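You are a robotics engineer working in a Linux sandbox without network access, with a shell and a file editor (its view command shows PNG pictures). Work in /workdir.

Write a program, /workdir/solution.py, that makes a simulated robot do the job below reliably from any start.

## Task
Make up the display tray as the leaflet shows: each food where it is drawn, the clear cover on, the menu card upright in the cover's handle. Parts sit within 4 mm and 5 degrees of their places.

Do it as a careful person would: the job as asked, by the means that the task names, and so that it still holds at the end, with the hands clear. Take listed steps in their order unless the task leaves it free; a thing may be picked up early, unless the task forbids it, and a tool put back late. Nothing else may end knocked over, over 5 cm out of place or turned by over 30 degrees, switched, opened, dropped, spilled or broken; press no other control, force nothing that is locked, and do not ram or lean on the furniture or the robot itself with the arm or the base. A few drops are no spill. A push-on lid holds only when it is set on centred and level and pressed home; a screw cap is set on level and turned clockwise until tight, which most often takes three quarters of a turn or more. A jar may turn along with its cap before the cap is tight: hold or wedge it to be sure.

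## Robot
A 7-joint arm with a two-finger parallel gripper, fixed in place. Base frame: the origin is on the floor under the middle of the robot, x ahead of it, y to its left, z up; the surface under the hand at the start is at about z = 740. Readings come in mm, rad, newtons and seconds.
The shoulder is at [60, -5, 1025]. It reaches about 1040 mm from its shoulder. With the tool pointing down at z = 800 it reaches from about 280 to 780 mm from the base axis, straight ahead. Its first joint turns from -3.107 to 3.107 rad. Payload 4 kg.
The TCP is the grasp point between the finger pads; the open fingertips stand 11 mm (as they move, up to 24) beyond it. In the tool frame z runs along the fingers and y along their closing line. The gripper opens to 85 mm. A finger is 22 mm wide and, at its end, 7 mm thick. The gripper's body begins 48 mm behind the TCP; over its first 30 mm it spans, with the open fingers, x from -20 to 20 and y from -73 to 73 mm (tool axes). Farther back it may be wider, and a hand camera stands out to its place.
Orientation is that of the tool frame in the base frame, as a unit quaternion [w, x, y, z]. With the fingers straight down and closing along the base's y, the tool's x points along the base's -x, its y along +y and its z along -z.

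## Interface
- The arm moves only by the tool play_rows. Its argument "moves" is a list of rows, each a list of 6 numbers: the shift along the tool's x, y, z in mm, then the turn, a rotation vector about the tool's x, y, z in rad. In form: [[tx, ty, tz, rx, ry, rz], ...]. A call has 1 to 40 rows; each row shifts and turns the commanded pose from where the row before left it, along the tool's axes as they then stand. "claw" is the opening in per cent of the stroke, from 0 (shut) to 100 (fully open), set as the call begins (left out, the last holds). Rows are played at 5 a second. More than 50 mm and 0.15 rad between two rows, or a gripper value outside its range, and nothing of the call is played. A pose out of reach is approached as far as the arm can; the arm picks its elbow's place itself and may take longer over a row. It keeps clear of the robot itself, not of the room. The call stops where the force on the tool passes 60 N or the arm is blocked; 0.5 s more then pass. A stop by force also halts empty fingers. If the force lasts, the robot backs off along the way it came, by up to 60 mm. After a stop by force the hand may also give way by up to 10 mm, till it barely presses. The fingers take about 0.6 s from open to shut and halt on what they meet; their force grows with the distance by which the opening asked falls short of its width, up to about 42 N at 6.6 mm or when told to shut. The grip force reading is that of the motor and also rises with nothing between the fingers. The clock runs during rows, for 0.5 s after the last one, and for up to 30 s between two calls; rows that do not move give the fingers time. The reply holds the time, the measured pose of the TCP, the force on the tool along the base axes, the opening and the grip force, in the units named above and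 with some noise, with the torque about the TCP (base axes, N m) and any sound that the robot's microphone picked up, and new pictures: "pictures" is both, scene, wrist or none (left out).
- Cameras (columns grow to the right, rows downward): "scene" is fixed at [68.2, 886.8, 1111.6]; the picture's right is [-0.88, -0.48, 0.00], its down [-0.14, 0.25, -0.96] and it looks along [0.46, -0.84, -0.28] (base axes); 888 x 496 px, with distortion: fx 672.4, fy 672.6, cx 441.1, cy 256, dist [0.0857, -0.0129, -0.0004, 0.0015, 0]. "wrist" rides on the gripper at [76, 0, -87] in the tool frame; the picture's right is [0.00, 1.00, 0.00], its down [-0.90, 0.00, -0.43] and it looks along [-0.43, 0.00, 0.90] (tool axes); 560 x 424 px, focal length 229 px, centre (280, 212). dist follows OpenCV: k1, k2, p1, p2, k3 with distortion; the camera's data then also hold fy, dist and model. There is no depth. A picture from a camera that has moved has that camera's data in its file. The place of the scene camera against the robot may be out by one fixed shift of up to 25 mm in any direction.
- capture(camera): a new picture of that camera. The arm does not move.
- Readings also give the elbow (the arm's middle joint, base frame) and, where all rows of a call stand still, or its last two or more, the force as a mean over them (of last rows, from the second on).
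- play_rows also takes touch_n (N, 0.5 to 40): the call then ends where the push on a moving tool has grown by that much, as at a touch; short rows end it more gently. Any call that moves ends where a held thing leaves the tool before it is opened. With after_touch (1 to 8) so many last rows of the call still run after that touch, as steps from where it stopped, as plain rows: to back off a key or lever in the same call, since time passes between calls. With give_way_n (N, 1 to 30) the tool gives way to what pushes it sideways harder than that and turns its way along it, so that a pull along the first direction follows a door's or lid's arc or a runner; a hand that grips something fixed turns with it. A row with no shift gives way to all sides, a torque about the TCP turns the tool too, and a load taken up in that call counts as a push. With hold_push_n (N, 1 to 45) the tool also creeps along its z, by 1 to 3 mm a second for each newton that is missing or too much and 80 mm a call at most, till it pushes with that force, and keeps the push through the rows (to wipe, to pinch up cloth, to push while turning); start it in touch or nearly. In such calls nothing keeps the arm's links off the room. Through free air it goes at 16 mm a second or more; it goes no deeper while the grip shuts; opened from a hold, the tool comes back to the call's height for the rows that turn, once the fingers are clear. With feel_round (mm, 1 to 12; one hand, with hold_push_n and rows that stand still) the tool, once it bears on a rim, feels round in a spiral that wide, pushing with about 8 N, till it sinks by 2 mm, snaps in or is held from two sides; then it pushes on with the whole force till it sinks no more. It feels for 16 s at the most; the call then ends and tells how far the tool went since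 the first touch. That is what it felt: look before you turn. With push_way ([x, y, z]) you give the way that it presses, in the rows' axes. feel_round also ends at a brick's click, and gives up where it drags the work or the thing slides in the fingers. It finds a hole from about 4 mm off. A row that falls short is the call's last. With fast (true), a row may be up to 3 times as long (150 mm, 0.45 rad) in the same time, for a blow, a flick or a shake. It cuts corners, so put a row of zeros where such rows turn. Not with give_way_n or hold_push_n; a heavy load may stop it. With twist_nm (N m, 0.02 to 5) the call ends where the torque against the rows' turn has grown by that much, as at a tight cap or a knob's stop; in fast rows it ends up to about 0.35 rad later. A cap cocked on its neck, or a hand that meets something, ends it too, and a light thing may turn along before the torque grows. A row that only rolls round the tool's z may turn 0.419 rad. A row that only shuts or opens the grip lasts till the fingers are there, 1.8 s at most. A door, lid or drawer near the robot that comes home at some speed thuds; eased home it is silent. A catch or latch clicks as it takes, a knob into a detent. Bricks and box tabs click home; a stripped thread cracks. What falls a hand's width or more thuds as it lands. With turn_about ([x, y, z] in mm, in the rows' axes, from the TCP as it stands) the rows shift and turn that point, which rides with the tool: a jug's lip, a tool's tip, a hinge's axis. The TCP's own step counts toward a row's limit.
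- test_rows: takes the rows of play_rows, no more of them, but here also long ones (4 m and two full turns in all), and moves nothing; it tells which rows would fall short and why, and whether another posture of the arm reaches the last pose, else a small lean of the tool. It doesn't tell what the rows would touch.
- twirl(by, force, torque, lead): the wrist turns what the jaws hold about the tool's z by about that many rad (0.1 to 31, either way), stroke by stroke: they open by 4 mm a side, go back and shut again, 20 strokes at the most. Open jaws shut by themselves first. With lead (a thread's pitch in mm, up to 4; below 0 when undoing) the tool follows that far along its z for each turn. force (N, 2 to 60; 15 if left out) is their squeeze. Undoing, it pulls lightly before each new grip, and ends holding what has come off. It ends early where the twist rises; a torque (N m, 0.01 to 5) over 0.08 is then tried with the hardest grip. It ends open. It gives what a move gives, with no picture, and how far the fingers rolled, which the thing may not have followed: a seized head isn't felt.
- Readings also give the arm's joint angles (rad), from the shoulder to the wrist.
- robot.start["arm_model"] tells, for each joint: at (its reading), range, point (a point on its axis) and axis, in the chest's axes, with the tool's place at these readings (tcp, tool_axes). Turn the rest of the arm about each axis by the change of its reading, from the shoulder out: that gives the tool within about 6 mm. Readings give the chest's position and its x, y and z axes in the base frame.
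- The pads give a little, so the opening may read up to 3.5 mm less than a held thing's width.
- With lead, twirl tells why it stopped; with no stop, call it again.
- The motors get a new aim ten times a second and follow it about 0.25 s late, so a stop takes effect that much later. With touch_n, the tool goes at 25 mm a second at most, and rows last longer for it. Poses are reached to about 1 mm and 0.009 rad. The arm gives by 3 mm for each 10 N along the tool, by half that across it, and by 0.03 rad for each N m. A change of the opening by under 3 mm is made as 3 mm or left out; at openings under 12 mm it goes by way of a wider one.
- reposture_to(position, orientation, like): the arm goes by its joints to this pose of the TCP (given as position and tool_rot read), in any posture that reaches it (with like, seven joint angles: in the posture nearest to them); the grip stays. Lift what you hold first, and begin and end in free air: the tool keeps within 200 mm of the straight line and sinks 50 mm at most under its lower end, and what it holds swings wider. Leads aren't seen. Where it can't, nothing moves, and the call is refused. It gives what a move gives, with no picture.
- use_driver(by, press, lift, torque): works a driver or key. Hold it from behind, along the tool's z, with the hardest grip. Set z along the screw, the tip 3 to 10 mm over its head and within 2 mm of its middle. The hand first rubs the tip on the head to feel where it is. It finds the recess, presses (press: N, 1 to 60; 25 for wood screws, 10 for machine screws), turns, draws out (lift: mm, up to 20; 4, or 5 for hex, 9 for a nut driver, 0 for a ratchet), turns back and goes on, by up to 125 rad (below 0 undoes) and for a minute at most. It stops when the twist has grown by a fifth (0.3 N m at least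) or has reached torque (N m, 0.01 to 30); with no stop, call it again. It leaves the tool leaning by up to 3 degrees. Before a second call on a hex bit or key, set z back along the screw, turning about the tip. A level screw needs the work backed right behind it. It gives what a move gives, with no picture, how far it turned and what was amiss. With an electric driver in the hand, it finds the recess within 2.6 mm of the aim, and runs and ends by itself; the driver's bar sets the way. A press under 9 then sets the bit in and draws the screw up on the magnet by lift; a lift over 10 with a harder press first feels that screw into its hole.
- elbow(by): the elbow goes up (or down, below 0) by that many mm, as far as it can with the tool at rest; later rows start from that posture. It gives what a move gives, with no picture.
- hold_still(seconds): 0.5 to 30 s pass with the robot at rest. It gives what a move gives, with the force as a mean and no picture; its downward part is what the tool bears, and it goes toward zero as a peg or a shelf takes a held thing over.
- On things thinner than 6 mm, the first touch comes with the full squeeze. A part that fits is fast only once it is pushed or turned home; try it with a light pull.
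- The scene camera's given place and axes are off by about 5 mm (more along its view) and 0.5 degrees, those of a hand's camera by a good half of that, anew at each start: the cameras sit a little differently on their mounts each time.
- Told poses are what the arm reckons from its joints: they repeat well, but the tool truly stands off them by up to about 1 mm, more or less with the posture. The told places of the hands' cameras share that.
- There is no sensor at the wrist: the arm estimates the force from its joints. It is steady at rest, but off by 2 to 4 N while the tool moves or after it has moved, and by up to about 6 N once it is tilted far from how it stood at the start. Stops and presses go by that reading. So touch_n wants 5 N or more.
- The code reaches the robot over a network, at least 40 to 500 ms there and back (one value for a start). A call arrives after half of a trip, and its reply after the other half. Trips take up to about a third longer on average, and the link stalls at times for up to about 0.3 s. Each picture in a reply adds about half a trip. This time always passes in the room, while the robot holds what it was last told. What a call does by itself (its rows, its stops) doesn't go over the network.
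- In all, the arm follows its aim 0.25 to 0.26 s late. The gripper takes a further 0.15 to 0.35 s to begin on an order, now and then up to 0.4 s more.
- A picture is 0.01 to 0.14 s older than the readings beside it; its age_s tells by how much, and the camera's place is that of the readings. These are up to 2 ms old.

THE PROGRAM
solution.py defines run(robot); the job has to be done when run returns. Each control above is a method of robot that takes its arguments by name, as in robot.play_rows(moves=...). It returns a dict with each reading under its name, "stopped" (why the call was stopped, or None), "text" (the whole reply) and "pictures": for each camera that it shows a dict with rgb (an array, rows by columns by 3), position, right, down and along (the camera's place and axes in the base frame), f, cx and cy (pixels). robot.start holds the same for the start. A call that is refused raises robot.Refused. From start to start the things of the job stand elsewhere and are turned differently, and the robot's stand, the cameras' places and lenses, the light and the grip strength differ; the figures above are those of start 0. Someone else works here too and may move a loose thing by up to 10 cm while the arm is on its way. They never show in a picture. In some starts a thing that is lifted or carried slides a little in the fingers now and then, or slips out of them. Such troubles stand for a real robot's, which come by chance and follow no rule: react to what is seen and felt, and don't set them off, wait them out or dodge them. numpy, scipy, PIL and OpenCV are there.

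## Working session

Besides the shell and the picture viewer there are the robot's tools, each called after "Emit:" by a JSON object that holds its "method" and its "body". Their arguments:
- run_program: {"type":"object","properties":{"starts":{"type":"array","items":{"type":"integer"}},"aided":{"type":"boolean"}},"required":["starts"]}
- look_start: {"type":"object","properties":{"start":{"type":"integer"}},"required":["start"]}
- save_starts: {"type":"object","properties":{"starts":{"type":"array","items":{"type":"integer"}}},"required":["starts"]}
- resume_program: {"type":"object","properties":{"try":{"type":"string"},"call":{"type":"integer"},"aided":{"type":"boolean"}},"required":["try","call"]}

Start 0 reads:
clock: 0.0
position: [503.3, -204.1, 994.5]
tool_rot: [0.0, 0.0, 1.0, 0.0]
wrist_force: [0.0, 0.0, 0.0]
torque: [0.0, 0.0, 0.0]
finger_gap: 85.2
grip_force: 0.1
joint angles: [-0.031, 0.51, 0.649, 1.436, -0.312, 1.299, -2.438]
elbow: [269.2, -12.8, 1389.9]
chest position: [0.0, -0.0, 1024.9]
chest axes: [[1.0, 0.0004, 0.0], [-0.0004, 1.0, 0.0], [0.0, 0.0, 1.0]]
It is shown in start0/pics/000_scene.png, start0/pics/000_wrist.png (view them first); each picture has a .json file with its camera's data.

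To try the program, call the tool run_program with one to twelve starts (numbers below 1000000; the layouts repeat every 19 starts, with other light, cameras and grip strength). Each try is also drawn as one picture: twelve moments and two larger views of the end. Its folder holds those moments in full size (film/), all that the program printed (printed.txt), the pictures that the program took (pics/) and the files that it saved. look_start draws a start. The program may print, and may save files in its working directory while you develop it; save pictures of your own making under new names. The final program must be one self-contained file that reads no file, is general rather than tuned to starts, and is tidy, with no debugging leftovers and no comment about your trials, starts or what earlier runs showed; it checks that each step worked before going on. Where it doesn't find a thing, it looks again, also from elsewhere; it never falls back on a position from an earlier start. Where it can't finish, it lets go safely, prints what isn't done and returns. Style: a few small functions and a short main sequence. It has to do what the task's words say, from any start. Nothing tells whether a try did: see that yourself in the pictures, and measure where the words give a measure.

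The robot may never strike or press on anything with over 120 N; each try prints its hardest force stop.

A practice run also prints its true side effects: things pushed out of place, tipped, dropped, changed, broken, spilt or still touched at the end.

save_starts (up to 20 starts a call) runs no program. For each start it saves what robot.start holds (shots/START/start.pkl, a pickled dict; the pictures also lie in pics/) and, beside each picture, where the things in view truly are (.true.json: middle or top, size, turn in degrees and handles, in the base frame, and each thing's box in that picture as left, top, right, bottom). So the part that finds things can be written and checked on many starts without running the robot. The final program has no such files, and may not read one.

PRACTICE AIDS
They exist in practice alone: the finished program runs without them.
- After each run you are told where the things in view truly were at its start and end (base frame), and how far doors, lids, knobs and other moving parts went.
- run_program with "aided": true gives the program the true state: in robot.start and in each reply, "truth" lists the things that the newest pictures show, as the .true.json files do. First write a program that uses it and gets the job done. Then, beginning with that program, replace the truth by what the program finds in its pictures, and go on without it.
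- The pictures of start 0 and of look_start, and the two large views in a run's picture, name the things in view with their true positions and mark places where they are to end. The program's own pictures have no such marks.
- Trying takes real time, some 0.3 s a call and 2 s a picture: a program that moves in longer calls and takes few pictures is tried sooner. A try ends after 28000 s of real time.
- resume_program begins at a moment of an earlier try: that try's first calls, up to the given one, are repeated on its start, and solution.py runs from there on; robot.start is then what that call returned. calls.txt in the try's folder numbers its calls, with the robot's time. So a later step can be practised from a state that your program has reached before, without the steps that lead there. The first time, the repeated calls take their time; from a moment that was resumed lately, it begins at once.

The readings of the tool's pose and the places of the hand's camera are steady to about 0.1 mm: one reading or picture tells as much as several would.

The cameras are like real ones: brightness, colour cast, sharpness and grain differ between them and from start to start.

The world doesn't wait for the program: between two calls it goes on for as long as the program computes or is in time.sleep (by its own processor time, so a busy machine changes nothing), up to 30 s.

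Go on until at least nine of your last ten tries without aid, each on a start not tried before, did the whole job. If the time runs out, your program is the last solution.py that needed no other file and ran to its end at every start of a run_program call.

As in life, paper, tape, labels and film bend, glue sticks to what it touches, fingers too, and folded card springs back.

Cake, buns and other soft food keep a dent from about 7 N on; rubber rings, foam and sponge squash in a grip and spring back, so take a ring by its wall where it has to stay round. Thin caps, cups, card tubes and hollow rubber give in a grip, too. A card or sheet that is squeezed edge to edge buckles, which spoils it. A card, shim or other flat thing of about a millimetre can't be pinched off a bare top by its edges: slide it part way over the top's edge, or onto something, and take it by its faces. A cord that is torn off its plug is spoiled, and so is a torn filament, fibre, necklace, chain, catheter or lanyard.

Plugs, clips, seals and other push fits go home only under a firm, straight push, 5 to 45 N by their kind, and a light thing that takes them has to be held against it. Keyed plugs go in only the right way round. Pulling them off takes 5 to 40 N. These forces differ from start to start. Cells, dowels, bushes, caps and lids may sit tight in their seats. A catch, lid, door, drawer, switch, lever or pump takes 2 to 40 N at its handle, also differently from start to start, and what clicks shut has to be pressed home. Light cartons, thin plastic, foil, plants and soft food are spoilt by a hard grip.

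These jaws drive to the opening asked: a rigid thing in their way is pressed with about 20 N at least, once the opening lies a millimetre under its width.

```bash
cd /workdir; ls -laR . | head -50; cat start0/pics/*.json; nproc; free -g; python3 -c "import cv2, scipy, numpy; print(cv2.__version__, scipy.__version__, numpy.__version__)"
```

```text
.:
total 16
drwxr-xr-x  4 agent agent 4096 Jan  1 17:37 .
drwxr-xr-x 22 root  root  4096 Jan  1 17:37 ..
drwxr-xr-x  2 agent agent 4096 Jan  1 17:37 pics
drwxr-xr-x  3 agent agent 4096 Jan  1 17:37 start0

./pics:
total 8
drwxr-xr-x 2 agent agent 4096 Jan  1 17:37 .
drwxr-xr-x 4 agent agent 4096 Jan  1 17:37 ..

./start0:
total 12
drwxr-xr-x 3 agent agent 4096 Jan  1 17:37 .
drwxr-xr-x 4 agent agent 4096 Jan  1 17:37 ..
drwxr-xr-x 2 agent agent 4096 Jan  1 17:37 pics

./start0/pics:
total 868
drwxr-xr-x 2 agent agent   4096 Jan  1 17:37 .
drwxr-xr-x 3 agent agent   4096 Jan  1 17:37 ..
-rw-r--r-- 1 agent agent    275 Jan  1  1970 000_scene.json
-rw-r--r-- 1 agent agent 529013 Jan  1  1970 000_scene.png
-rw-r--r-- 1 agent agent    193 Jan  1  1970 000_wrist.json
-rw-r--r-- 1 agent agent 338046 Jan  1  1970 000_wrist.png
{"position": [68.2, 886.8, 1111.6], "right": [-0.8766, -0.4812, 0.0], "down": [-0.1365, 0.2486, -0.9589], "along": [0.4614, -0.8406, -0.2836], "f": 672.4, "cx": 441.1, "cy": 256.0, "fy": 672.6, "dist": [0.0857, -0.0129, -0.0004, 0.0015, 0], "model": "radial", "age_s": 0.041}{"position": [426.5, -203.8, 1080.2], "right": [0.0009, 1.0, 0.0002], "down": [0.9025, -0.001, 0.4308], "along": [0.4308, -0.0002, -0.9025], "f": 229.4, "cx": 280.0, "cy": 212.0, "age_s": 0.03}2
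               total        used        free      shared  buff/cache   available
Mem:               3           0           3           0           0           3
Swap:              0           0           0
4.12.0 1.16.1 2.3.5
```

View /workdir/start0/pics/000_scene.png

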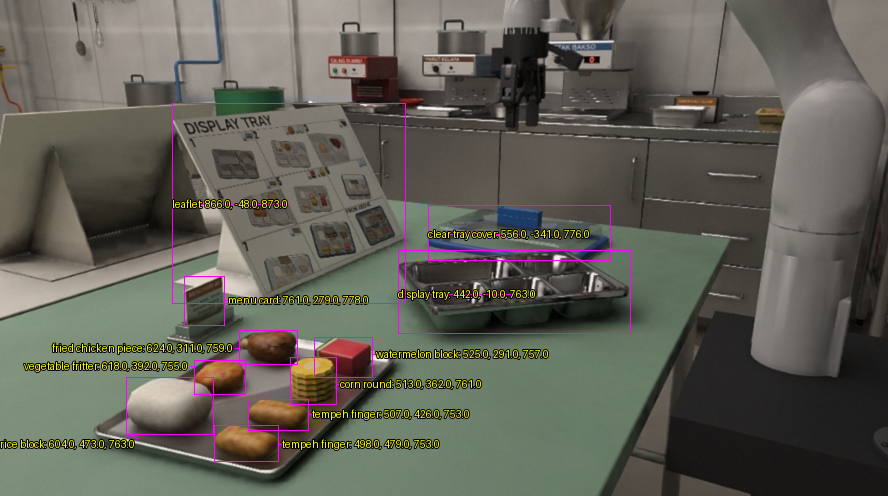

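View /workdir/start0/pics/000_wrist.png

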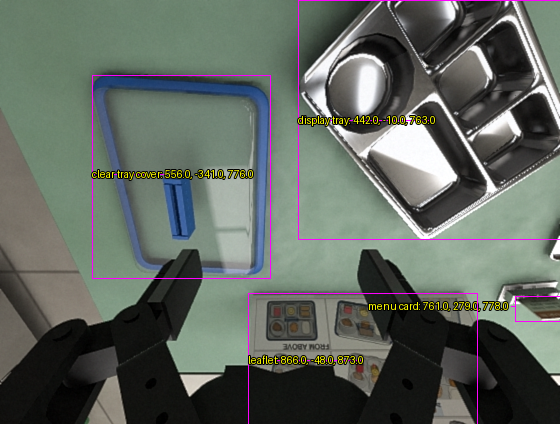

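Emit:
{"method": "save_starts", "body": {"starts": [0,1,2,3,4,5,6,7,8,9,10,11,12,13,14,15,16,17,18]}}

```text
shots/0: start.pkl, pics/000_scene.true.json, pics/000_wrist.true.json
shots/1: start.pkl, pics/000_scene.true.json, pics/000_wrist.true.json
shots/2: start.pkl, pics/000_scene.true.json, pics/000_wrist.true.json
shots/3: start.pkl, pics/000_scene.true.json, pics/000_wrist.true.json
shots/4: start.pkl, pics/000_scene.true.json, pics/000_wrist.true.json
shots/5: start.pkl, pics/000_scene.true.json, pics/000_wrist.true.json
shots/6: start.pkl, pics/000_scene.true.json, pics/000_wrist.true.json
shots/7: start.pkl, pics/000_scene.true.json, pics/000_wrist.true.json
shots/8: start.pkl, pics/000_scene.true.json, pics/000_wrist.true.json
shots/9: start.pkl, pics/000_scene.true.json, pics/000_wrist.true.json
shots/10: start.pkl, pics/000_scene.true.json, pics/000_wrist.true.json
shots/11: start.pkl, pics/000_scene.true.json, pics/000_wrist.true.json
shots/12: start.pkl, pics/000_scene.true.json, pics/000_wrist.true.json
shots/13: start.pkl, pics/000_scene.true.json, pics/000_wrist.true.json
shots/14: start.pkl, pics/000_scene.true.json, pics/000_wrist.true.json
shots/15: start.pkl, pics/000_scene.true.json, pics/000_wrist.true.json
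shots/16: start.pkl, pics/000_scene.true.json, pics/000_wrist.true.json
shots/17: start.pkl, pics/000_scene.true.json, pics/000_wrist.true.json
shots/18: start.pkl, pics/000_scene.true.json, pics/000_wrist.true.json
```

Emit:
{"method": "look_start", "body": {"start": 1}}

```text
clock: 0.0
position: [297.7, -317.4, 1042.7]
tool_rot: [0.0, -0.001, 1.0, 0.001]
wrist_force: [0.0, 0.0, 0.0]
torque: [0.0, 0.0, 0.0]
finger_gap: 85.1
grip_force: 0.1
joint angles: [-0.923, 0.223, 0.01, 1.614, -0.002, 1.306, -2.206]
elbow: [111.9, -77.9, 1434.9]
chest position: [-0.1, 0.0, 1025.0]
chest axes: [[1.0, 0.0004, 0.0], [-0.0004, 1.0, 0.0], [0.0, 0.0, 1.0]]
pictures: runs/002_start1/pics/000_scene.png, runs/002_start1/pics/000_wrist.png
```

```bash
cd /workdir; ls shots/0 shots/0/pics; cat shots/0/pics/000_scene.true.json; echo; cat shots/0/pics/000_wrist.true.json; python3 -c "
import pickle
d=pickle.load(open('shots/0/start.pkl','rb'))
for k,v in d.items():
    if k=='pictures':
        for c,p in v.items(): print(c,{a:(b if a!='rgb' else b.shape) for a,b in p.items()})
    else: print(k,v)
"
```

```text
shots/0:
pics
start.pkl

shots/0/pics:
000_scene.json
000_scene.png
000_scene.true.json
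000_wrist.json
000_wrist.png
000_wrist.true.json
{"time_s": 0.0, "things": [{"name": "display tray", "centre": [442.0, -10.0, 763.0], "size": [216.0, 296.0, 46.0], "yaw": -46.0, "tilt": 0, "foot_top_z": [740.0, 786.0], "box": [398, 250, 630, 333]}, {"name": "rice block", "centre": [604.0, 473.0, 763.0], "size": [76.0, 54.0, 38.0], "yaw": 8.0, "tilt": 0, "foot_top_z": [744.0, 782.0], "box": [126, 377, 213, 434]}, {"name": "vegetable fritter", "centre": [618.0, 392.0, 755.0], "size": [55.0, 50.0, 22.0], "yaw": -62.0, "tilt": 0, "foot_top_z": [744.0, 766.0], "box": [194, 360, 245, 394]}, {"name": "fried chicken piece", "centre": [624.0, 311.0, 759.0], "size": [71.0, 48.0, 30.0], "yaw": 15.0, "tilt": 0, "foot_top_z": [744.0, 774.0], "box": [239, 330, 297, 364]}, {"name": "tempeh finger", "centre": [498.0, 479.0, 753.0], "size": [58.0, 26.0, 19.0], "yaw": 6.0, "tilt": 0, "foot_top_z": [744.0, 763.0], "box": [214, 425, 278, 461]}, {"name": "tempeh finger", "centre": [507.0, 426.0, 753.0], "size": [58.0, 26.0, 19.0], "yaw": 11.0, "tilt": 0, "foot_top_z": [744.0, 763.0], "box": [248, 399, 308, 430]}, {"name": "corn round", "centre": [513.0, 362.0, 761.0], "size": [46.0, 44.0, 34.0], "yaw": -82.0, "tilt": 0, "foot_top_z": [744.0, 778.0], "box": [290, 357, 336, 404]}, {"name": "watermelon block", "centre": [525.0, 291.0, 757.0], "size": [41.0, 53.0, 26.0], "yaw": -86.0, "tilt": 0, "foot_top_z": [744.0, 770.0], "box": [314, 337, 372, 377]}, {"name": "clear tray cover", "centre": [556.0, -341.0, 776.0], "size": [228.0, 308.0, 72.0], "yaw": -94.0, "tilt": 0, "foot_top_z": [740.0, 812.0], "handles": [[556.0, -341.0, 796.0]], "box": [428, 205, 610, 260]}, {"name": "menu card", "centre": [761.0, 279.0, 778.0], "size": [70.0, 3.0, 60.0], "yaw": -84.0, "tilt": 2, "foot_top_z": [748.0, 808.0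], "box": [184, 276, 224, 325]}, {"name": "leaflet", "centre": [866.0, -48.0, 873.0], "size": [420.0, 193.0, 265.0], "yaw": -89.0, "tilt": 0, "foot_top_z": [740.0, 1005.0], "box": [172, 103, 405, 303]}]}
{"time_s": 0.0, "things": [{"name": "display tray", "centre": [442.0, -10.0, 763.0], "size": [216.0, 296.0, 46.0], "yaw": -46.0, "tilt": 0, "foot_top_z": [740.0, 786.0], "box": [298, 0, 560, 239]}, {"name": "rice block", "centre": [604.0, 473.0, 763.0], "size": [76.0, 54.0, 38.0], "yaw": 8.0, "tilt": 0, "foot_top_z": [744.0, 782.0]}, {"name": "vegetable fritter", "centre": [618.0, 392.0, 755.0], "size": [55.0, 50.0, 22.0], "yaw": -62.0, "tilt": 0, "foot_top_z": [744.0, 766.0]}, {"name": "fried chicken piece", "centre": [624.0, 311.0, 759.0], "size": [71.0, 48.0, 30.0], "yaw": 15.0, "tilt": 0, "foot_top_z": [744.0, 774.0]}, {"name": "tempeh finger", "centre": [498.0, 479.0, 753.0], "size": [58.0, 26.0, 19.0], "yaw": 6.0, "tilt": 0, "foot_top_z": [744.0, 763.0]}, {"name": "tempeh finger", "centre": [507.0, 426.0, 753.0], "size": [58.0, 26.0, 19.0], "yaw": 11.0, "tilt": 0, "foot_top_z": [744.0, 763.0]}, {"name": "corn round", "centre": [513.0, 362.0, 761.0], "size": [46.0, 44.0, 34.0], "yaw": -82.0, "tilt": 0, "foot_top_z": [744.0, 778.0]}, {"name": "watermelon block", "centre": [525.0, 291.0, 757.0], "size": [41.0, 53.0, 26.0], "yaw": -86.0, "tilt": 0, "foot_top_z": [744.0, 770.0]}, {"name": "clear tray cover", "centre": [556.0, -341.0, 776.0], "size": [228.0, 308.0, 72.0], "yaw": -94.0, "tilt": 0, "foot_top_z": [740.0, 812.0], "handles": [[556.0, -341.0, 796.0]], "box": [92, 75, 270, 278]}, {"name": "menu card", "centre": [761.0, 279.0, 778.0], "size": [70.0, 3.0, 60.0], "yaw": -84.0, "tilt": 2, "foot_top_z": [748.0, 808.0], "box": [515, 296, 560, 321]}, {"name": "leaflet",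 "centre": [866.0, -48.0, 873.0], "size": [420.0, 193.0, 265.0], "yaw": -89.0, "tilt": 0, "foot_top_z": [740.0, 1005.0], "box": [248, 293, 477, 424]}]}stopped None
text clock: 0.0
position: [503.3, -204.1, 994.5]
tool_rot: [0.0, 0.0, 1.0, 0.0]
wrist_force: [0.0, 0.0, 0.0]
torque: [0.0, 0.0, 0.0]
finger_gap: 85.2
grip_force: 0.1
joint angles: [-0.031, 0.51, 0.649, 1.436, -0.312, 1.299, -2.438]
elbow: [269.2, -12.8, 1389.9]
chest position: [0.0, -0.0, 1024.9]
chest axes: [[1.0, 0.0004, 0.0], [-0.0004, 1.0, 0.0], [0.0, 0.0, 1.0]]
clock 0.0
position [503.3, -204.1, 994.5]
tool_rot [0.0, 0.0, 1.0, 0.0]
wrist_force [0.0, 0.0, 0.0]
torque [0.0, 0.0, 0.0]
finger_gap 85.2
grip_force 0.1
joint angles [-0.031, 0.51, 0.649, 1.436, -0.312, 1.299, -2.438]
elbow [269.2, -12.8, 1389.9]
chest position [0.0, -0.0, 1024.9]
chest axes [[1.0, 0.0004, 0.0], [-0.0004, 1.0, 0.0], [0.0, 0.0, 1.0]]
scene {'position': array([  68.2,  886.8, 1111.6]), 'right': array([-0.8766, -0.4812,  0.    ]), 'down': array([-0.1365,  0.2486, -0.9589]), 'along': array([ 0.4614, -0.8406, -0.2836]), 'f': 672.4, 'cx': 441.1, 'cy': 256.0, 'fy': 672.6, 'dist': array([ 0.0857, -0.0129, -0.0004,  0.0015,  0.    ]), 'model': 'radial', 'age_s': 0.041, 'rgb': (496, 888, 3)}
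wrist {'position': array([ 426.5, -203.8, 1080.2]), 'right': array([9.e-04, 1.e+00, 2.e-04]), 'down': array([ 0.9025, -0.001 ,  0.4308]), 'along': array([ 4.308e-01, -2.000e-04, -9.025e-01]), 'f': 229.4, 'cx': 280.0, 'cy': 212.0, 'age_s': 0.03, 'rgb': (424, 560, 3)}
arm_model {'at': [-0.03194, 0.51016, 0.64996, 1.43641, -0.31206, 1.2987, -2.43822], 'range': [[-3.05433, 3.05433], [-2.19911, 2.19911], [-3.05433, 3.05433], [0.03491, 2.53073], [-3.05433, 3.05433], [-2.04204, 2.04204], [-3.05433, 3.05433]], 'point': [[60.0, 0.0, -128.4], [59.8, -5.4, 0.0], [162.3, -15.0, 183.6], [268.5, -13.4, 365.3], [425.1, -138.4, 307.5], [503.0, -204.3, 279.1], [503.2, -204.2, 111.6]], 'axis': [[0.0, 0.0, 1.0], [0.032, 0.9995, 0.0], [-0.4881, 0.0156, -0.8727], [0.5533, 0.7788, -0.2955], [-0.7343, 0.6236, 0.2683], [0.6474, 0.7622, 0.0003], [-0.0005, 0.0001, 1.0]], 'slides': [False, False, False, False, False, False, False], 'tcp': [503.3, -204.2, -30.4], 'tool_axes': [[-1.0, 0.0008, -0.0005], [0.0008, 1.0, -0.0001], [0.0005, -0.0001, -1.0]]}
```

```bash
cd /workdir; mkdir -p v; python3 -c "
import cv2, numpy as np
for j,rng in enumerate([range(0,6),range(6,12),range(12,19)]):
    ims=[cv2.imread(f'shots/{i}/pics/000_scene.png') for i in rng]
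    print([im.shape for im in ims])
    ims=[cv2.resize(im,(888,496)) for im in ims]
    for i,im in zip(rng,ims): cv2.putText(im,str(i),(10,30),0,1,(0,255,255),2)
    if len(ims)%2: ims.append(ims[0]*0)
    cv2.imwrite(f'v/sc{j}.png',np.vstack([np.hstack(ims[k:k+2]) for k in range(0,len(ims),2)]))
"
```

```text
[(496, 888, 3), (496, 888, 3), (496, 888, 3), (496, 888, 3), (496, 888, 3), (496, 888, 3)]
[(496, 888, 3), (496, 888, 3), (496, 888, 3), (496, 888, 3), (496, 888, 3), (496, 888, 3)]
[(496, 888, 3), (496, 888, 3), (496, 888, 3), (496, 888, 3), (496, 888, 3), (496, 888, 3), (496, 888, 3)]
```

View /workdir/v/sc0.png

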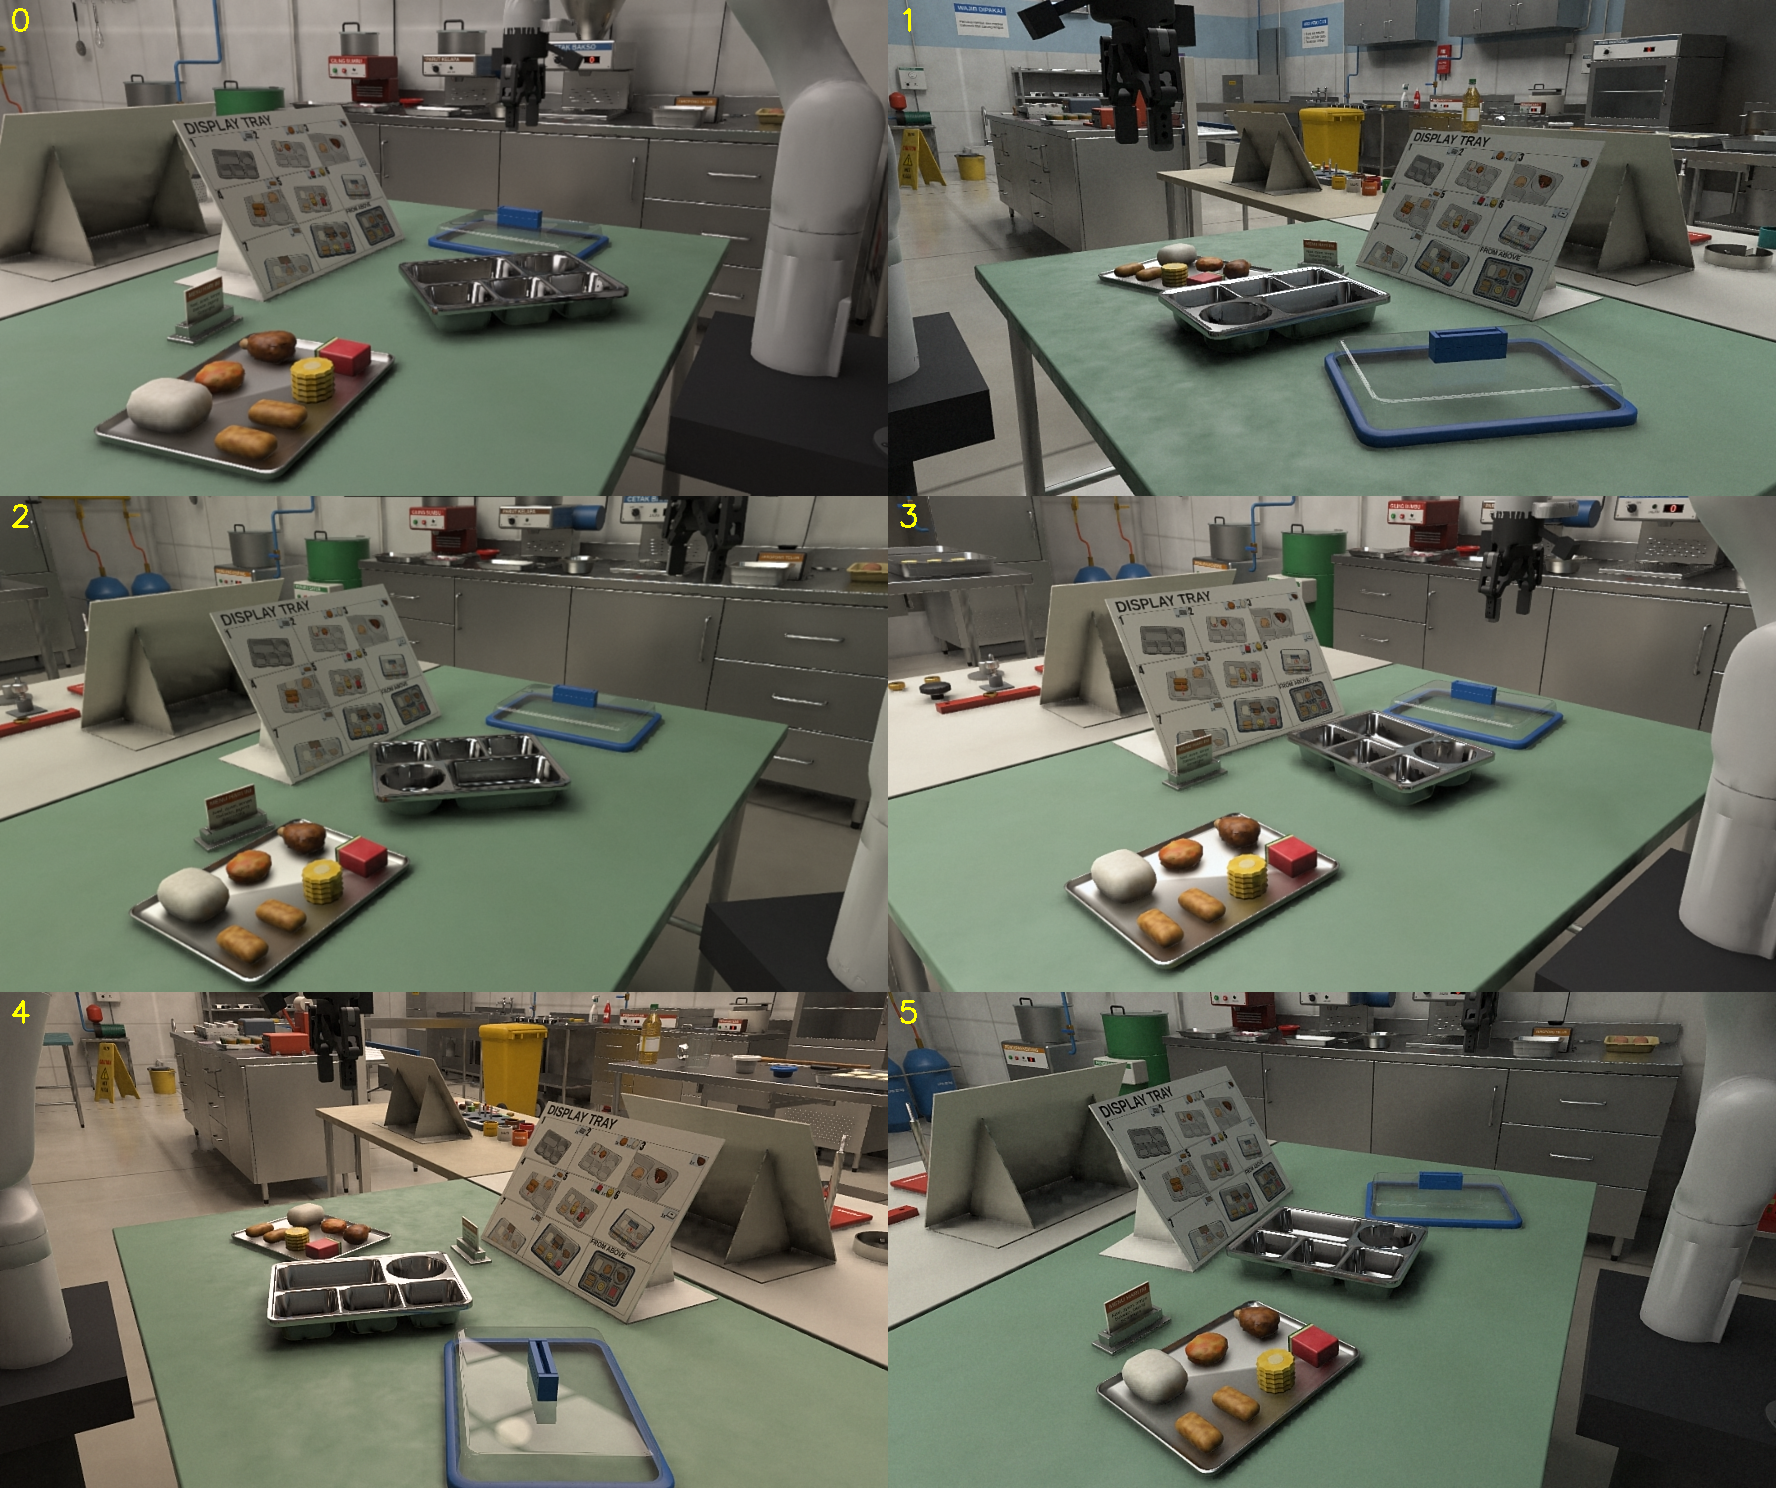

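View /workdir/v/sc1.png

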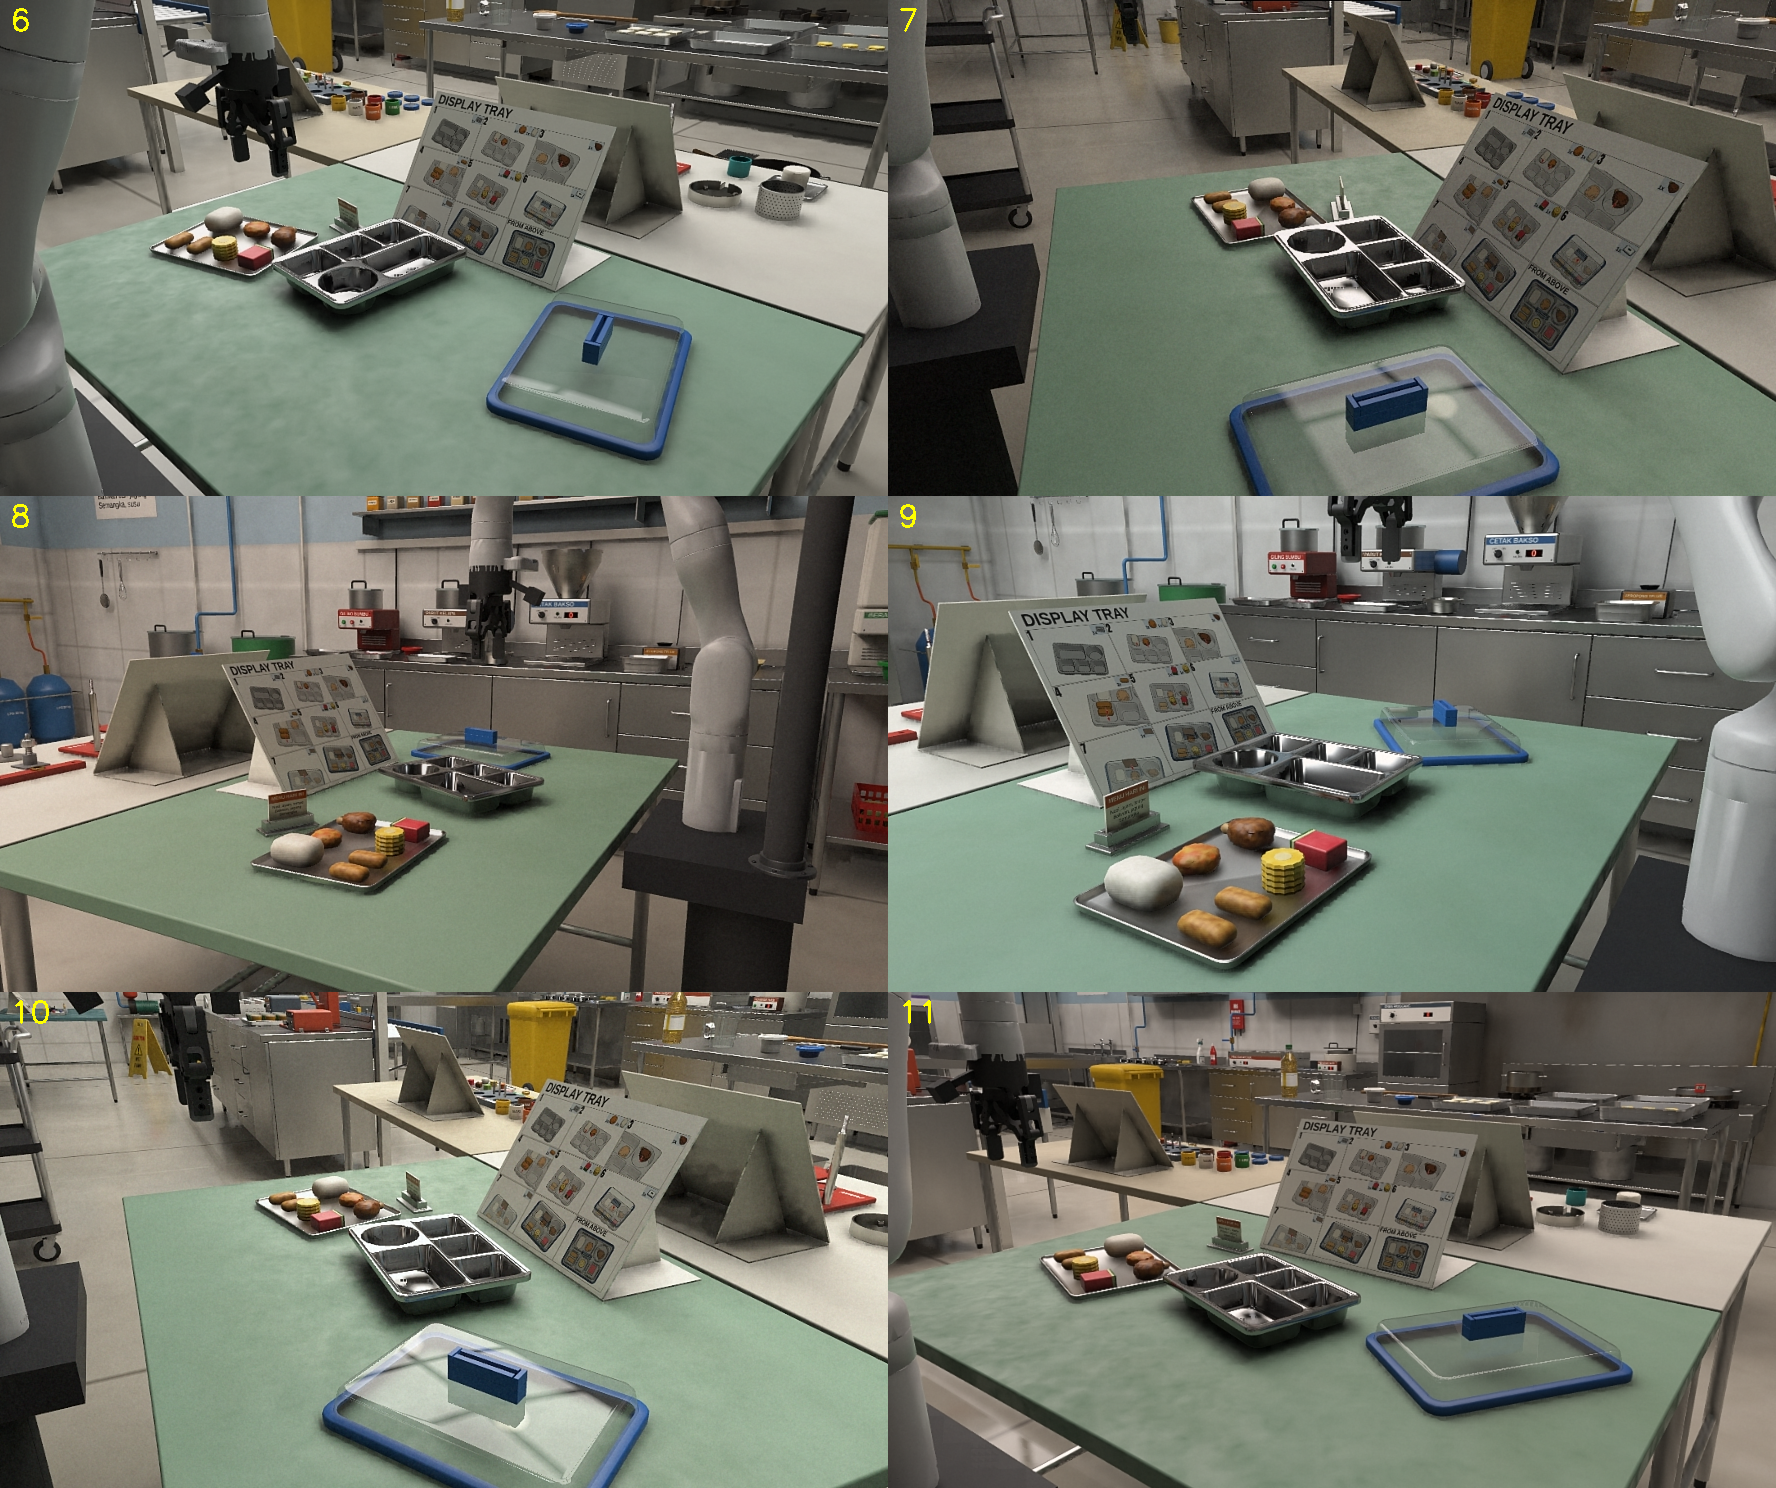

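View /workdir/runs/002_start1/pics/000_scene.png

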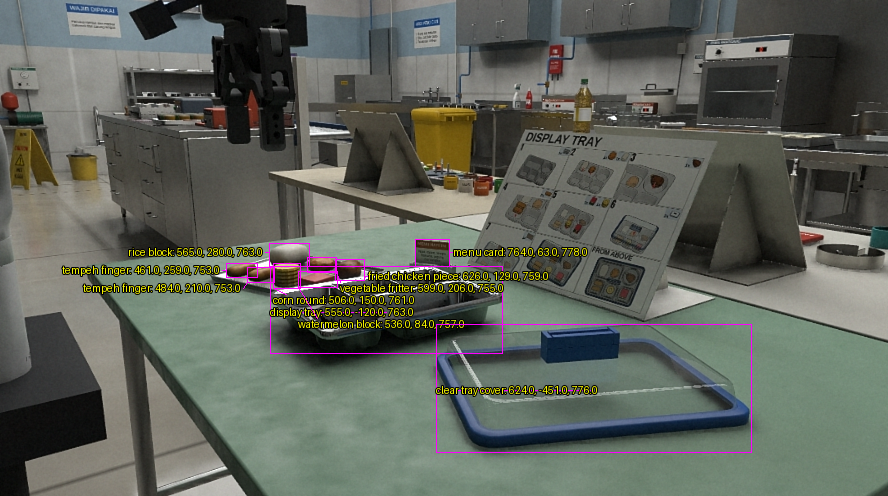

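```bash
cd /workdir; python3 -c "
import json,pickle
import collections
T=collections.defaultdict(list)
for i in range(19):
    d=pickle.load(open(f'shots/{i}/start.pkl','rb'))
    print(i,d['position'],d['tool_rot'],d['pictures']['scene']['position'],d['pictures']['wrist']['f'],d['chest position'], d['joint angles'])
    seen={}
    for c in ['scene','wrist']:
        for t in json.load(open(f'shots/{i}/pics/000_{c}.true.json'))['things']:
            seen[(t['name'],tuple(t['centre']))]=t
    for t in seen.values(): T[t['name']].append((i,t['centre'],t['yaw'],t['size'],t['tilt']))
for n,l in T.items():
    print(n)
    if n in ('display tray','clear tray cover','menu card','leaflet','rice block','watermelon block','fried chicken piece'):
        for x in l: print('  ',*x)
    else: print([int(x[2]) for x in l], set(tuple(x[3]) for x in l))
"
```

```text
0 [503.3, -204.1, 994.5] [0.0, 0.0, 1.0, 0.0] [  68.2  886.8 1111.6] 229.4 [0.0, -0.0, 1024.9] [-0.031, 0.51, 0.649, 1.436, -0.312, 1.299, -2.438]
1 [297.7, -317.4, 1042.7] [0.0, -0.001, 1.0, 0.001] [  62.2 -980.7 1110. ] 229.4 [-0.1, 0.0, 1025.0] [-0.923, 0.223, 0.01, 1.614, -0.002, 1.306, -2.206]
2 [103.9, -361.7, 1084.1] [0.0, 0.0, 1.0, 0.0] [ 556.   433.6 1199. ] 229.4 [0.0, 0.1, 1024.9] [-1.449, 0.127, 0.005, 1.597, 0.0, 1.415, -1.686]
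3 [490.9, -232.8, 996.2] [0.0, -0.001, 1.0, 0.0] [ -76.8  728.1 1198.3] 229.4 [0.0, 0.3, 1024.7] [-0.143, 0.501, 0.572, 1.422, -0.272, 1.299, -2.409]
4 [489.7, -66.8, 1094.4] [-0.001, 0.0, 1.0, 0.001] [  152.4 -1012.   1227.5] 229.4 [0.1, -0.1, 1024.8] [0.239, 0.312, 0.571, 1.367, -0.168, 1.511, -2.82]
5 [418.9, -189.5, 1076.9] [-0.001, -0.003, 1.0, -0.001] [ 201.6  849.5 1218.1] 229.4 [-0.0, 0.1, 1025.0] [-0.04, 0.244, 0.588, 1.511, -0.134, 1.428, -2.503]
6 [428.3, 116.6, 1028.2] [0.0, 0.0, 1.0, 0.0] [ -59.2 -661.9 1345.1] 229.4 [0.2, 0.1, 1024.6] [-0.464, 0.386, -1.068, 1.656, 0.347, 1.309, 2.478]
7 [385.1, 251.6, 1094.1] [0.0, 0.0, 1.0, 0.0] [ 332.3 -980.4 1263.8] 229.4 [-0.1, 0.1, 1024.8] [0.414, 0.255, -0.323, 1.424, 0.08, 1.477, 2.407]
8 [431.8, 158.8, 1041.1] [0.0, 0.0, 1.0, 0.001] [ -36.8 1265.6 1139.3] 229.4 [-0.1, -0.0, 1024.7] [-0.065, 0.302, -0.623, 1.578, 0.178, 1.319, 2.562]
9 [459.8, -4.9, 1087.0] [0.0, 0.0, 1.0, 0.0] [  69.9  674.8 1098.1] 229.4 [-0.0, 0.1, 1024.7] [2.215, -0.749, 1.374, 1.515, 0.745, 1.747, 2.389]
10 [331.8, -260.7, 1078.8] [0.0, -0.001, 1.0, 0.001] [  247.9 -1014.   1227.3] 229.4 [0.1, 0.1, 1024.8] [-0.737, 0.159, 0.04, 1.578, -0.007, 1.407, -2.365]
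11 [393.0, 303.4, 999.6] [-0.001, 0.0, 1.0, 0.0] [-137.2 -709.5 1202.1] 229.4 [-0.1, 0.1, 1024.8] [0.635, 0.384, -0.145, 1.534, 0.058, 1.227, 2.353]
12 [459.7, -17.4, 1093.2] [0.001, 0.001, 1.0, 0.0] [ 210.3  935.2 1217.5] 229.4 [-0.0, 0.1, 1025.1] [2.178, -0.728, 1.388, 1.497, 0.728, 1.747, 2.442]
13 [406.9, 214.6, 1094.6] [0.001, 0.0, 1.0, 0.0] [ 172.4 1112.5 1276.8] 229.4 [0.0, -0.1, 1025.0] [0.129, 0.276, -0.574, 1.426, 0.15, 1.484, 2.442]
14 [433.0, -154.0, 1083.2] [0.0, 0.0, 1.0, -0.001] [-209.1  819.9 1238.5] 229.4 [-0.1, -0.0, 1024.8] [-0.031, 0.227, 0.469, 1.499, -0.101, 1.44, -2.637]
15 [431.8, -290.4, 1101.6] [0.0, 0.0, 1.0, 0.0] [ 196.6 -915.1 1075.6] 229.4 [-0.1, -0.0, 1024.7] [-0.407, 0.393, 0.421, 1.213, -0.157, 1.569, -2.342]
16 [417.0, 111.2, 1016.0] [0.0, 0.0, 1.0, 0.001] [ 223.  -799.8 1184.8] 229.4 [0.0, -0.2, 1024.8] [-0.398, 0.307, -0.904, 1.723, 0.253, 1.234, 2.574]
17 [446.0, -34.2, 1091.6] [0.001, 0.0, 1.0, 0.0] [ 112.4  592.1 1315.3] 229.4 [-0.1, -0.1, 1024.8] [0.911, 0.548, 1.669, 1.541, -0.546, 1.646, -2.414]
18 [437.3, 142.3, 1080.0] [0.0, -0.001, 1.0, 0.0] [  304.7 -1045.6  1168.3] 229.4 [0.1, -0.1, 1024.9] [-0.394, 0.412, -1.124, 1.471, 0.37, 1.489, 2.416]
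display tray
   0 [442.0, -10.0, 763.0] -46.0 [216.0, 296.0, 46.0] 0
   1 [555.0, -120.0, 763.0] -92.0 [216.0, 296.0, 46.0] 0
   2 [379.0, -482.0, 763.0] 90.0 [216.0, 296.0, 46.0] 0
   3 [595.0, -70.0, 763.0] -95.0 [216.0, 296.0, 46.0] 0
   4 [511.0, -93.0, 763.0] 73.0 [216.0, 296.0, 46.0] 0
   5 [579.0, 43.0, 763.0] -86.0 [216.0, 296.0, 46.0] 0
   6 [655.0, 158.0, 763.0] -94.0 [216.0, 296.0, 46.0] 0
   7 [681.0, -112.0, 763.0] -176.0 [216.0, 296.0, 46.0] 0
   8 [540.0, 45.0, 763.0] 68.0 [216.0, 296.0, 46.0] 0
   9 [625.0, -115.0, 763.0] 91.0 [216.0, 296.0, 46.0] 0
   10 [682.0, -83.0, 763.0] 176.0 [216.0, 296.0, 46.0] 0
   11 [625.0, 19.0, 763.0] 165.0 [216.0, 296.0, 46.0] 0
   12 [526.0, 45.0, 763.0] -101.0 [216.0, 296.0, 46.0] 0
   13 [591.0, -105.0, 763.0] -74.0 [216.0, 296.0, 46.0] 0
   14 [596.0, -171.0, 763.0] -12.0 [216.0, 296.0, 46.0] 0
   15 [588.0, -62.0, 763.0] 84.0 [216.0, 296.0, 46.0] 0
   16 [676.0, 37.0, 763.0] 1.0 [216.0, 296.0, 46.0] 0
   17 [709.0, -117.0, 763.0] -12.0 [216.0, 296.0, 46.0] 0
   18 [642.0, -102.0, 763.0] -90.0 [216.0, 296.0, 46.0] 0
rice block
   0 [604.0, 473.0, 763.0] 8.0 [76.0, 54.0, 38.0] 0
   1 [565.0, 280.0, 763.0] 22.0 [76.0, 54.0, 38.0] 0
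   2 [741.0, -213.0, 763.0] -43.0 [76.0, 54.0, 38.0] 0
   3 [571.0, 429.0, 763.0] 1.0 [76.0, 54.0, 38.0] 0
   4 [551.0, 345.0, 763.0] 22.0 [76.0, 54.0, 38.0] 0
   5 [624.0, 433.0, 763.0] -14.0 [76.0, 54.0, 38.0] 0
   6 [591.0, 548.0, 763.0] 16.0 [76.0, 54.0, 38.0] 0
   7 [622.0, 304.0, 763.0] 7.0 [76.0, 54.0, 38.0] 0
   8 [585.0, 510.0, 763.0] 2.0 [76.0, 54.0, 38.0] 0
   9 [568.0, 266.0, 763.0] 0.0 [76.0, 54.0, 38.0] 0
   10 [648.0, 379.0, 763.0] 12.0 [76.0, 54.0, 38.0] 0
   11 [674.0, 440.0, 763.0] -19.0 [76.0, 54.0, 38.0] 0
   12 [541.0, 474.0, 763.0] 18.0 [76.0, 54.0, 38.0] 0
   13 [666.0, 320.0, 763.0] -21.0 [76.0, 54.0, 38.0] 0
   14 [621.0, 228.0, 763.0] -4.0 [76.0, 54.0, 38.0] 0
   15 [660.0, 340.0, 763.0] 16.0 [76.0, 54.0, 38.0] 0
   16 [634.0, 473.0, 763.0] 4.0 [76.0, 54.0, 38.0] 0
   17 [709.0, 297.0, 763.0] -16.0 [76.0, 54.0, 38.0] 0
   18 [609.0, 342.0, 763.0] -15.0 [76.0, 54.0, 38.0] 0
vegetable fritter
[-62, -48, -113, -69, -48, -84, -54, -63, -68, -70, -58, -89, -52, -91, -74, -54, -66, -86, -85] {(55.0, 50.0, 22.0)}
fried chicken piece
   0 [624.0, 311.0, 759.0] 15.0 [71.0, 48.0, 30.0] 0
   1 [626.0, 129.0, 759.0] 29.0 [71.0, 48.0, 30.0] 0
   2 [630.0, -332.0, 759.0] -36.0 [71.0, 48.0, 30.0] 0
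   3 [574.0, 266.0, 759.0] 8.0 [71.0, 48.0, 30.0] 0
   4 [612.0, 194.0, 759.0] 29.0 [71.0, 48.0, 30.0] 0
   5 [585.0, 275.0, 759.0] -7.0 [71.0, 48.0, 30.0] 0
   6 [635.0, 392.0, 759.0] 23.0 [71.0, 48.0, 30.0] 0
   7 [641.0, 142.0, 759.0] 14.0 [71.0, 48.0, 30.0] 0
   8 [591.0, 347.0, 759.0] 9.0 [71.0, 48.0, 30.0] 0
   9 [568.0, 103.0, 759.0] 7.0 [71.0, 48.0, 30.0] 0
   10 [682.0, 220.0, 759.0] 19.0 [71.0, 48.0, 30.0] 0
   11 [620.0, 286.0, 759.0] -12.0 [71.0, 48.0, 30.0] 0
   12 [591.0, 319.0, 759.0] 25.0 [71.0, 48.0, 30.0] 0
   13 [607.0, 168.0, 759.0] -14.0 [71.0, 48.0, 30.0] 0
   14 [610.0, 66.0, 759.0] 3.0 [71.0, 48.0, 30.0] 0
   15 [702.0, 183.0, 759.0] 23.0 [71.0, 48.0, 30.0] 0
   16 [645.0, 311.0, 759.0] 11.0 [71.0, 48.0, 30.0] 0
   17 [664.0, 141.0, 759.0] -9.0 [71.0, 48.0, 30.0] 0
   18 [566.0, 185.0, 759.0] -8.0 [71.0, 48.0, 30.0] 0
tempeh finger
[6, 11, 20, 25, -45, -40, -1, 4, 20, 25, -16, -11, 14, 19, 5, 10, 0, 5, -2, 3, 10, 15, -21, -16, 16, 21, -23, -18, -6, -1, 14, 19, 2, 7, -18, -13, -17, -12] {(58.0, 26.0, 19.0)}
corn round
[-82, -68, -133, -89, -68, -104, -74, -83, -88, -90, -78, -109, -72, -111, -94, -74, -86, -106, -105] {(46.0, 44.0, 34.0)}
watermelon block
   0 [525.0, 291.0, 757.0] -86.0 [41.0, 53.0, 26.0] 0
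   1 [536.0, 84.0, 757.0] -72.0 [41.0, 53.0, 26.0] 0
   2 [551.0, -269.0, 757.0] -137.0 [41.0, 53.0, 26.0] 0
   3 [473.0, 257.0, 757.0] -93.0 [41.0, 53.0, 26.0] 0
   4 [522.0, 148.0, 757.0] -72.0 [41.0, 53.0, 26.0] 0
   5 [485.0, 292.0, 757.0] -108.0 [41.0, 53.0, 26.0] 0
   6 [540.0, 357.0, 757.0] -78.0 [41.0, 53.0, 26.0] 0
   7 [542.0, 122.0, 757.0] -87.0 [41.0, 53.0, 26.0] 0
   8 [490.0, 336.0, 757.0] -92.0 [41.0, 53.0, 26.0] 0
   9 [467.0, 95.0, 757.0] -94.0 [41.0, 53.0, 26.0] 0
   10 [585.0, 191.0, 757.0] -82.0 [41.0, 53.0, 26.0] 0
   11 [522.0, 313.0, 757.0] -113.0 [41.0, 53.0, 26.0] 0
   12 [497.0, 281.0, 757.0] -76.0 [41.0, 53.0, 26.0] 0
   13 [510.0, 197.0, 757.0] -115.0 [41.0, 53.0, 26.0] 0
   14 [508.0, 65.0, 757.0] -98.0 [41.0, 53.0, 26.0] 0
   15 [607.0, 149.0, 757.0] -78.0 [41.0, 53.0, 26.0] 0
   16 [545.0, 297.0, 757.0] -90.0 [41.0, 53.0, 26.0] 0
   17 [565.0, 162.0, 757.0] -110.0 [41.0, 53.0, 26.0] 0
   18 [467.0, 204.0, 757.0] -109.0 [41.0, 53.0, 26.0] 0
clear tray cover
   0 [556.0, -341.0, 776.0] -94.0 [228.0, 308.0, 72.0] 0
   1 [624.0, -451.0, 776.0] -114.0 [228.0, 308.0, 72.0] 0
   2 [95.0, -750.0, 776.0] -131.0 [228.0, 308.0, 72.0] 0
   3 [640.0, -391.0, 776.0] 98.0 [228.0, 308.0, 72.0] 0
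   4 [589.0, -445.0, 776.0] -28.0 [228.0, 308.0, 72.0] 0
   5 [484.0, -294.0, 776.0] 111.0 [228.0, 308.0, 72.0] 0
   6 [682.0, -291.0, 776.0] -73.0 [228.0, 308.0, 72.0] 0
   7 [569.0, -470.0, 776.0] 93.0 [228.0, 308.0, 72.0] 0
   8 [650.0, -312.0, 776.0] 80.0 [228.0, 308.0, 72.0] 0
   9 [560.0, -478.0, 776.0] 39.0 [228.0, 308.0, 72.0] 0
   10 [575.0, -455.0, 776.0] -149.0 [228.0, 308.0, 72.0] 0
   11 [694.0, -365.0, 776.0] -124.0 [228.0, 308.0, 72.0] 0
   12 [629.0, -380.0, 776.0] 61.0 [228.0, 308.0, 72.0] 0
   13 [589.0, -456.0, 776.0] 57.0 [228.0, 308.0, 72.0] 0
   14 [541.0, -599.0, 776.0] -44.0 [228.0, 308.0, 72.0] 0
   15 [636.0, -407.0, 776.0] -98.0 [228.0, 308.0, 72.0] 0
   16 [596.0, -264.0, 776.0] -88.0 [228.0, 308.0, 72.0] 0
   17 [575.0, -507.0, 776.0] 54.0 [228.0, 308.0, 72.0] 0
   18 [611.0, -435.0, 776.0] 121.0 [228.0, 308.0, 72.0] 0
menu card
   0 [761.0, 279.0, 778.0] -84.0 [70.0, 3.0, 60.0] 2
   1 [764.0, 63.0, 778.0] -58.0 [70.0, 3.0, 60.0] 2
   2 [722.0, -384.0, 778.0] -145.0 [70.0, 3.0, 60.0] 2
   3 [783.0, 185.0, 778.0] -88.0 [70.0, 3.0, 60.0] 2
   4 [770.0, 27.0, 778.0] -97.0 [70.0, 3.0, 60.0] 2
   5 [734.0, 353.0, 778.0] -99.0 [70.0, 3.0, 60.0] 2
   6 [759.0, 345.0, 778.0] -98.0 [70.0, 3.0, 60.0] 2
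   7 [750.0, 177.0, 778.0] -105.0 [70.0, 3.0, 60.0] 2
   8 [704.0, 389.0, 778.0] -116.0 [70.0, 3.0, 60.0] 2
   9 [706.0, 165.0, 778.0] -87.0 [70.0, 3.0, 60.0] 2
   10 [790.0, 249.0, 778.0] -90.0 [70.0, 3.0, 60.0] 2
   11 [840.0, 301.0, 778.0] -89.0 [70.0, 3.0, 60.0] 2
   12 [742.0, 265.0, 778.0] -109.0 [70.0, 3.0, 60.0] 2
   13 [787.0, 170.0, 778.0] -72.0 [70.0, 3.0, 60.0] 2
   14 [811.0, 71.0, 778.0] -108.0 [70.0, 3.0, 60.0] 2
   15 [865.0, 121.0, 778.0] -106.0 [70.0, 3.0, 60.0] 2
   16 [796.0, 305.0, 778.0] -58.0 [70.0, 3.0, 60.0] 2
   17 [872.0, 201.0, 778.0] -88.0 [70.0, 3.0, 60.0] 2
   18 [779.0, 129.0, 778.0] -108.0 [70.0, 3.0, 60.0] 2
leaflet
   0 [866.0, -48.0, 873.0] -89.0 [420.0, 193.0, 265.0] 0
portion pan
[-83, -88, -90, -109, -111, -86, -105] {(260.0, 210.0, 12.0)}
```

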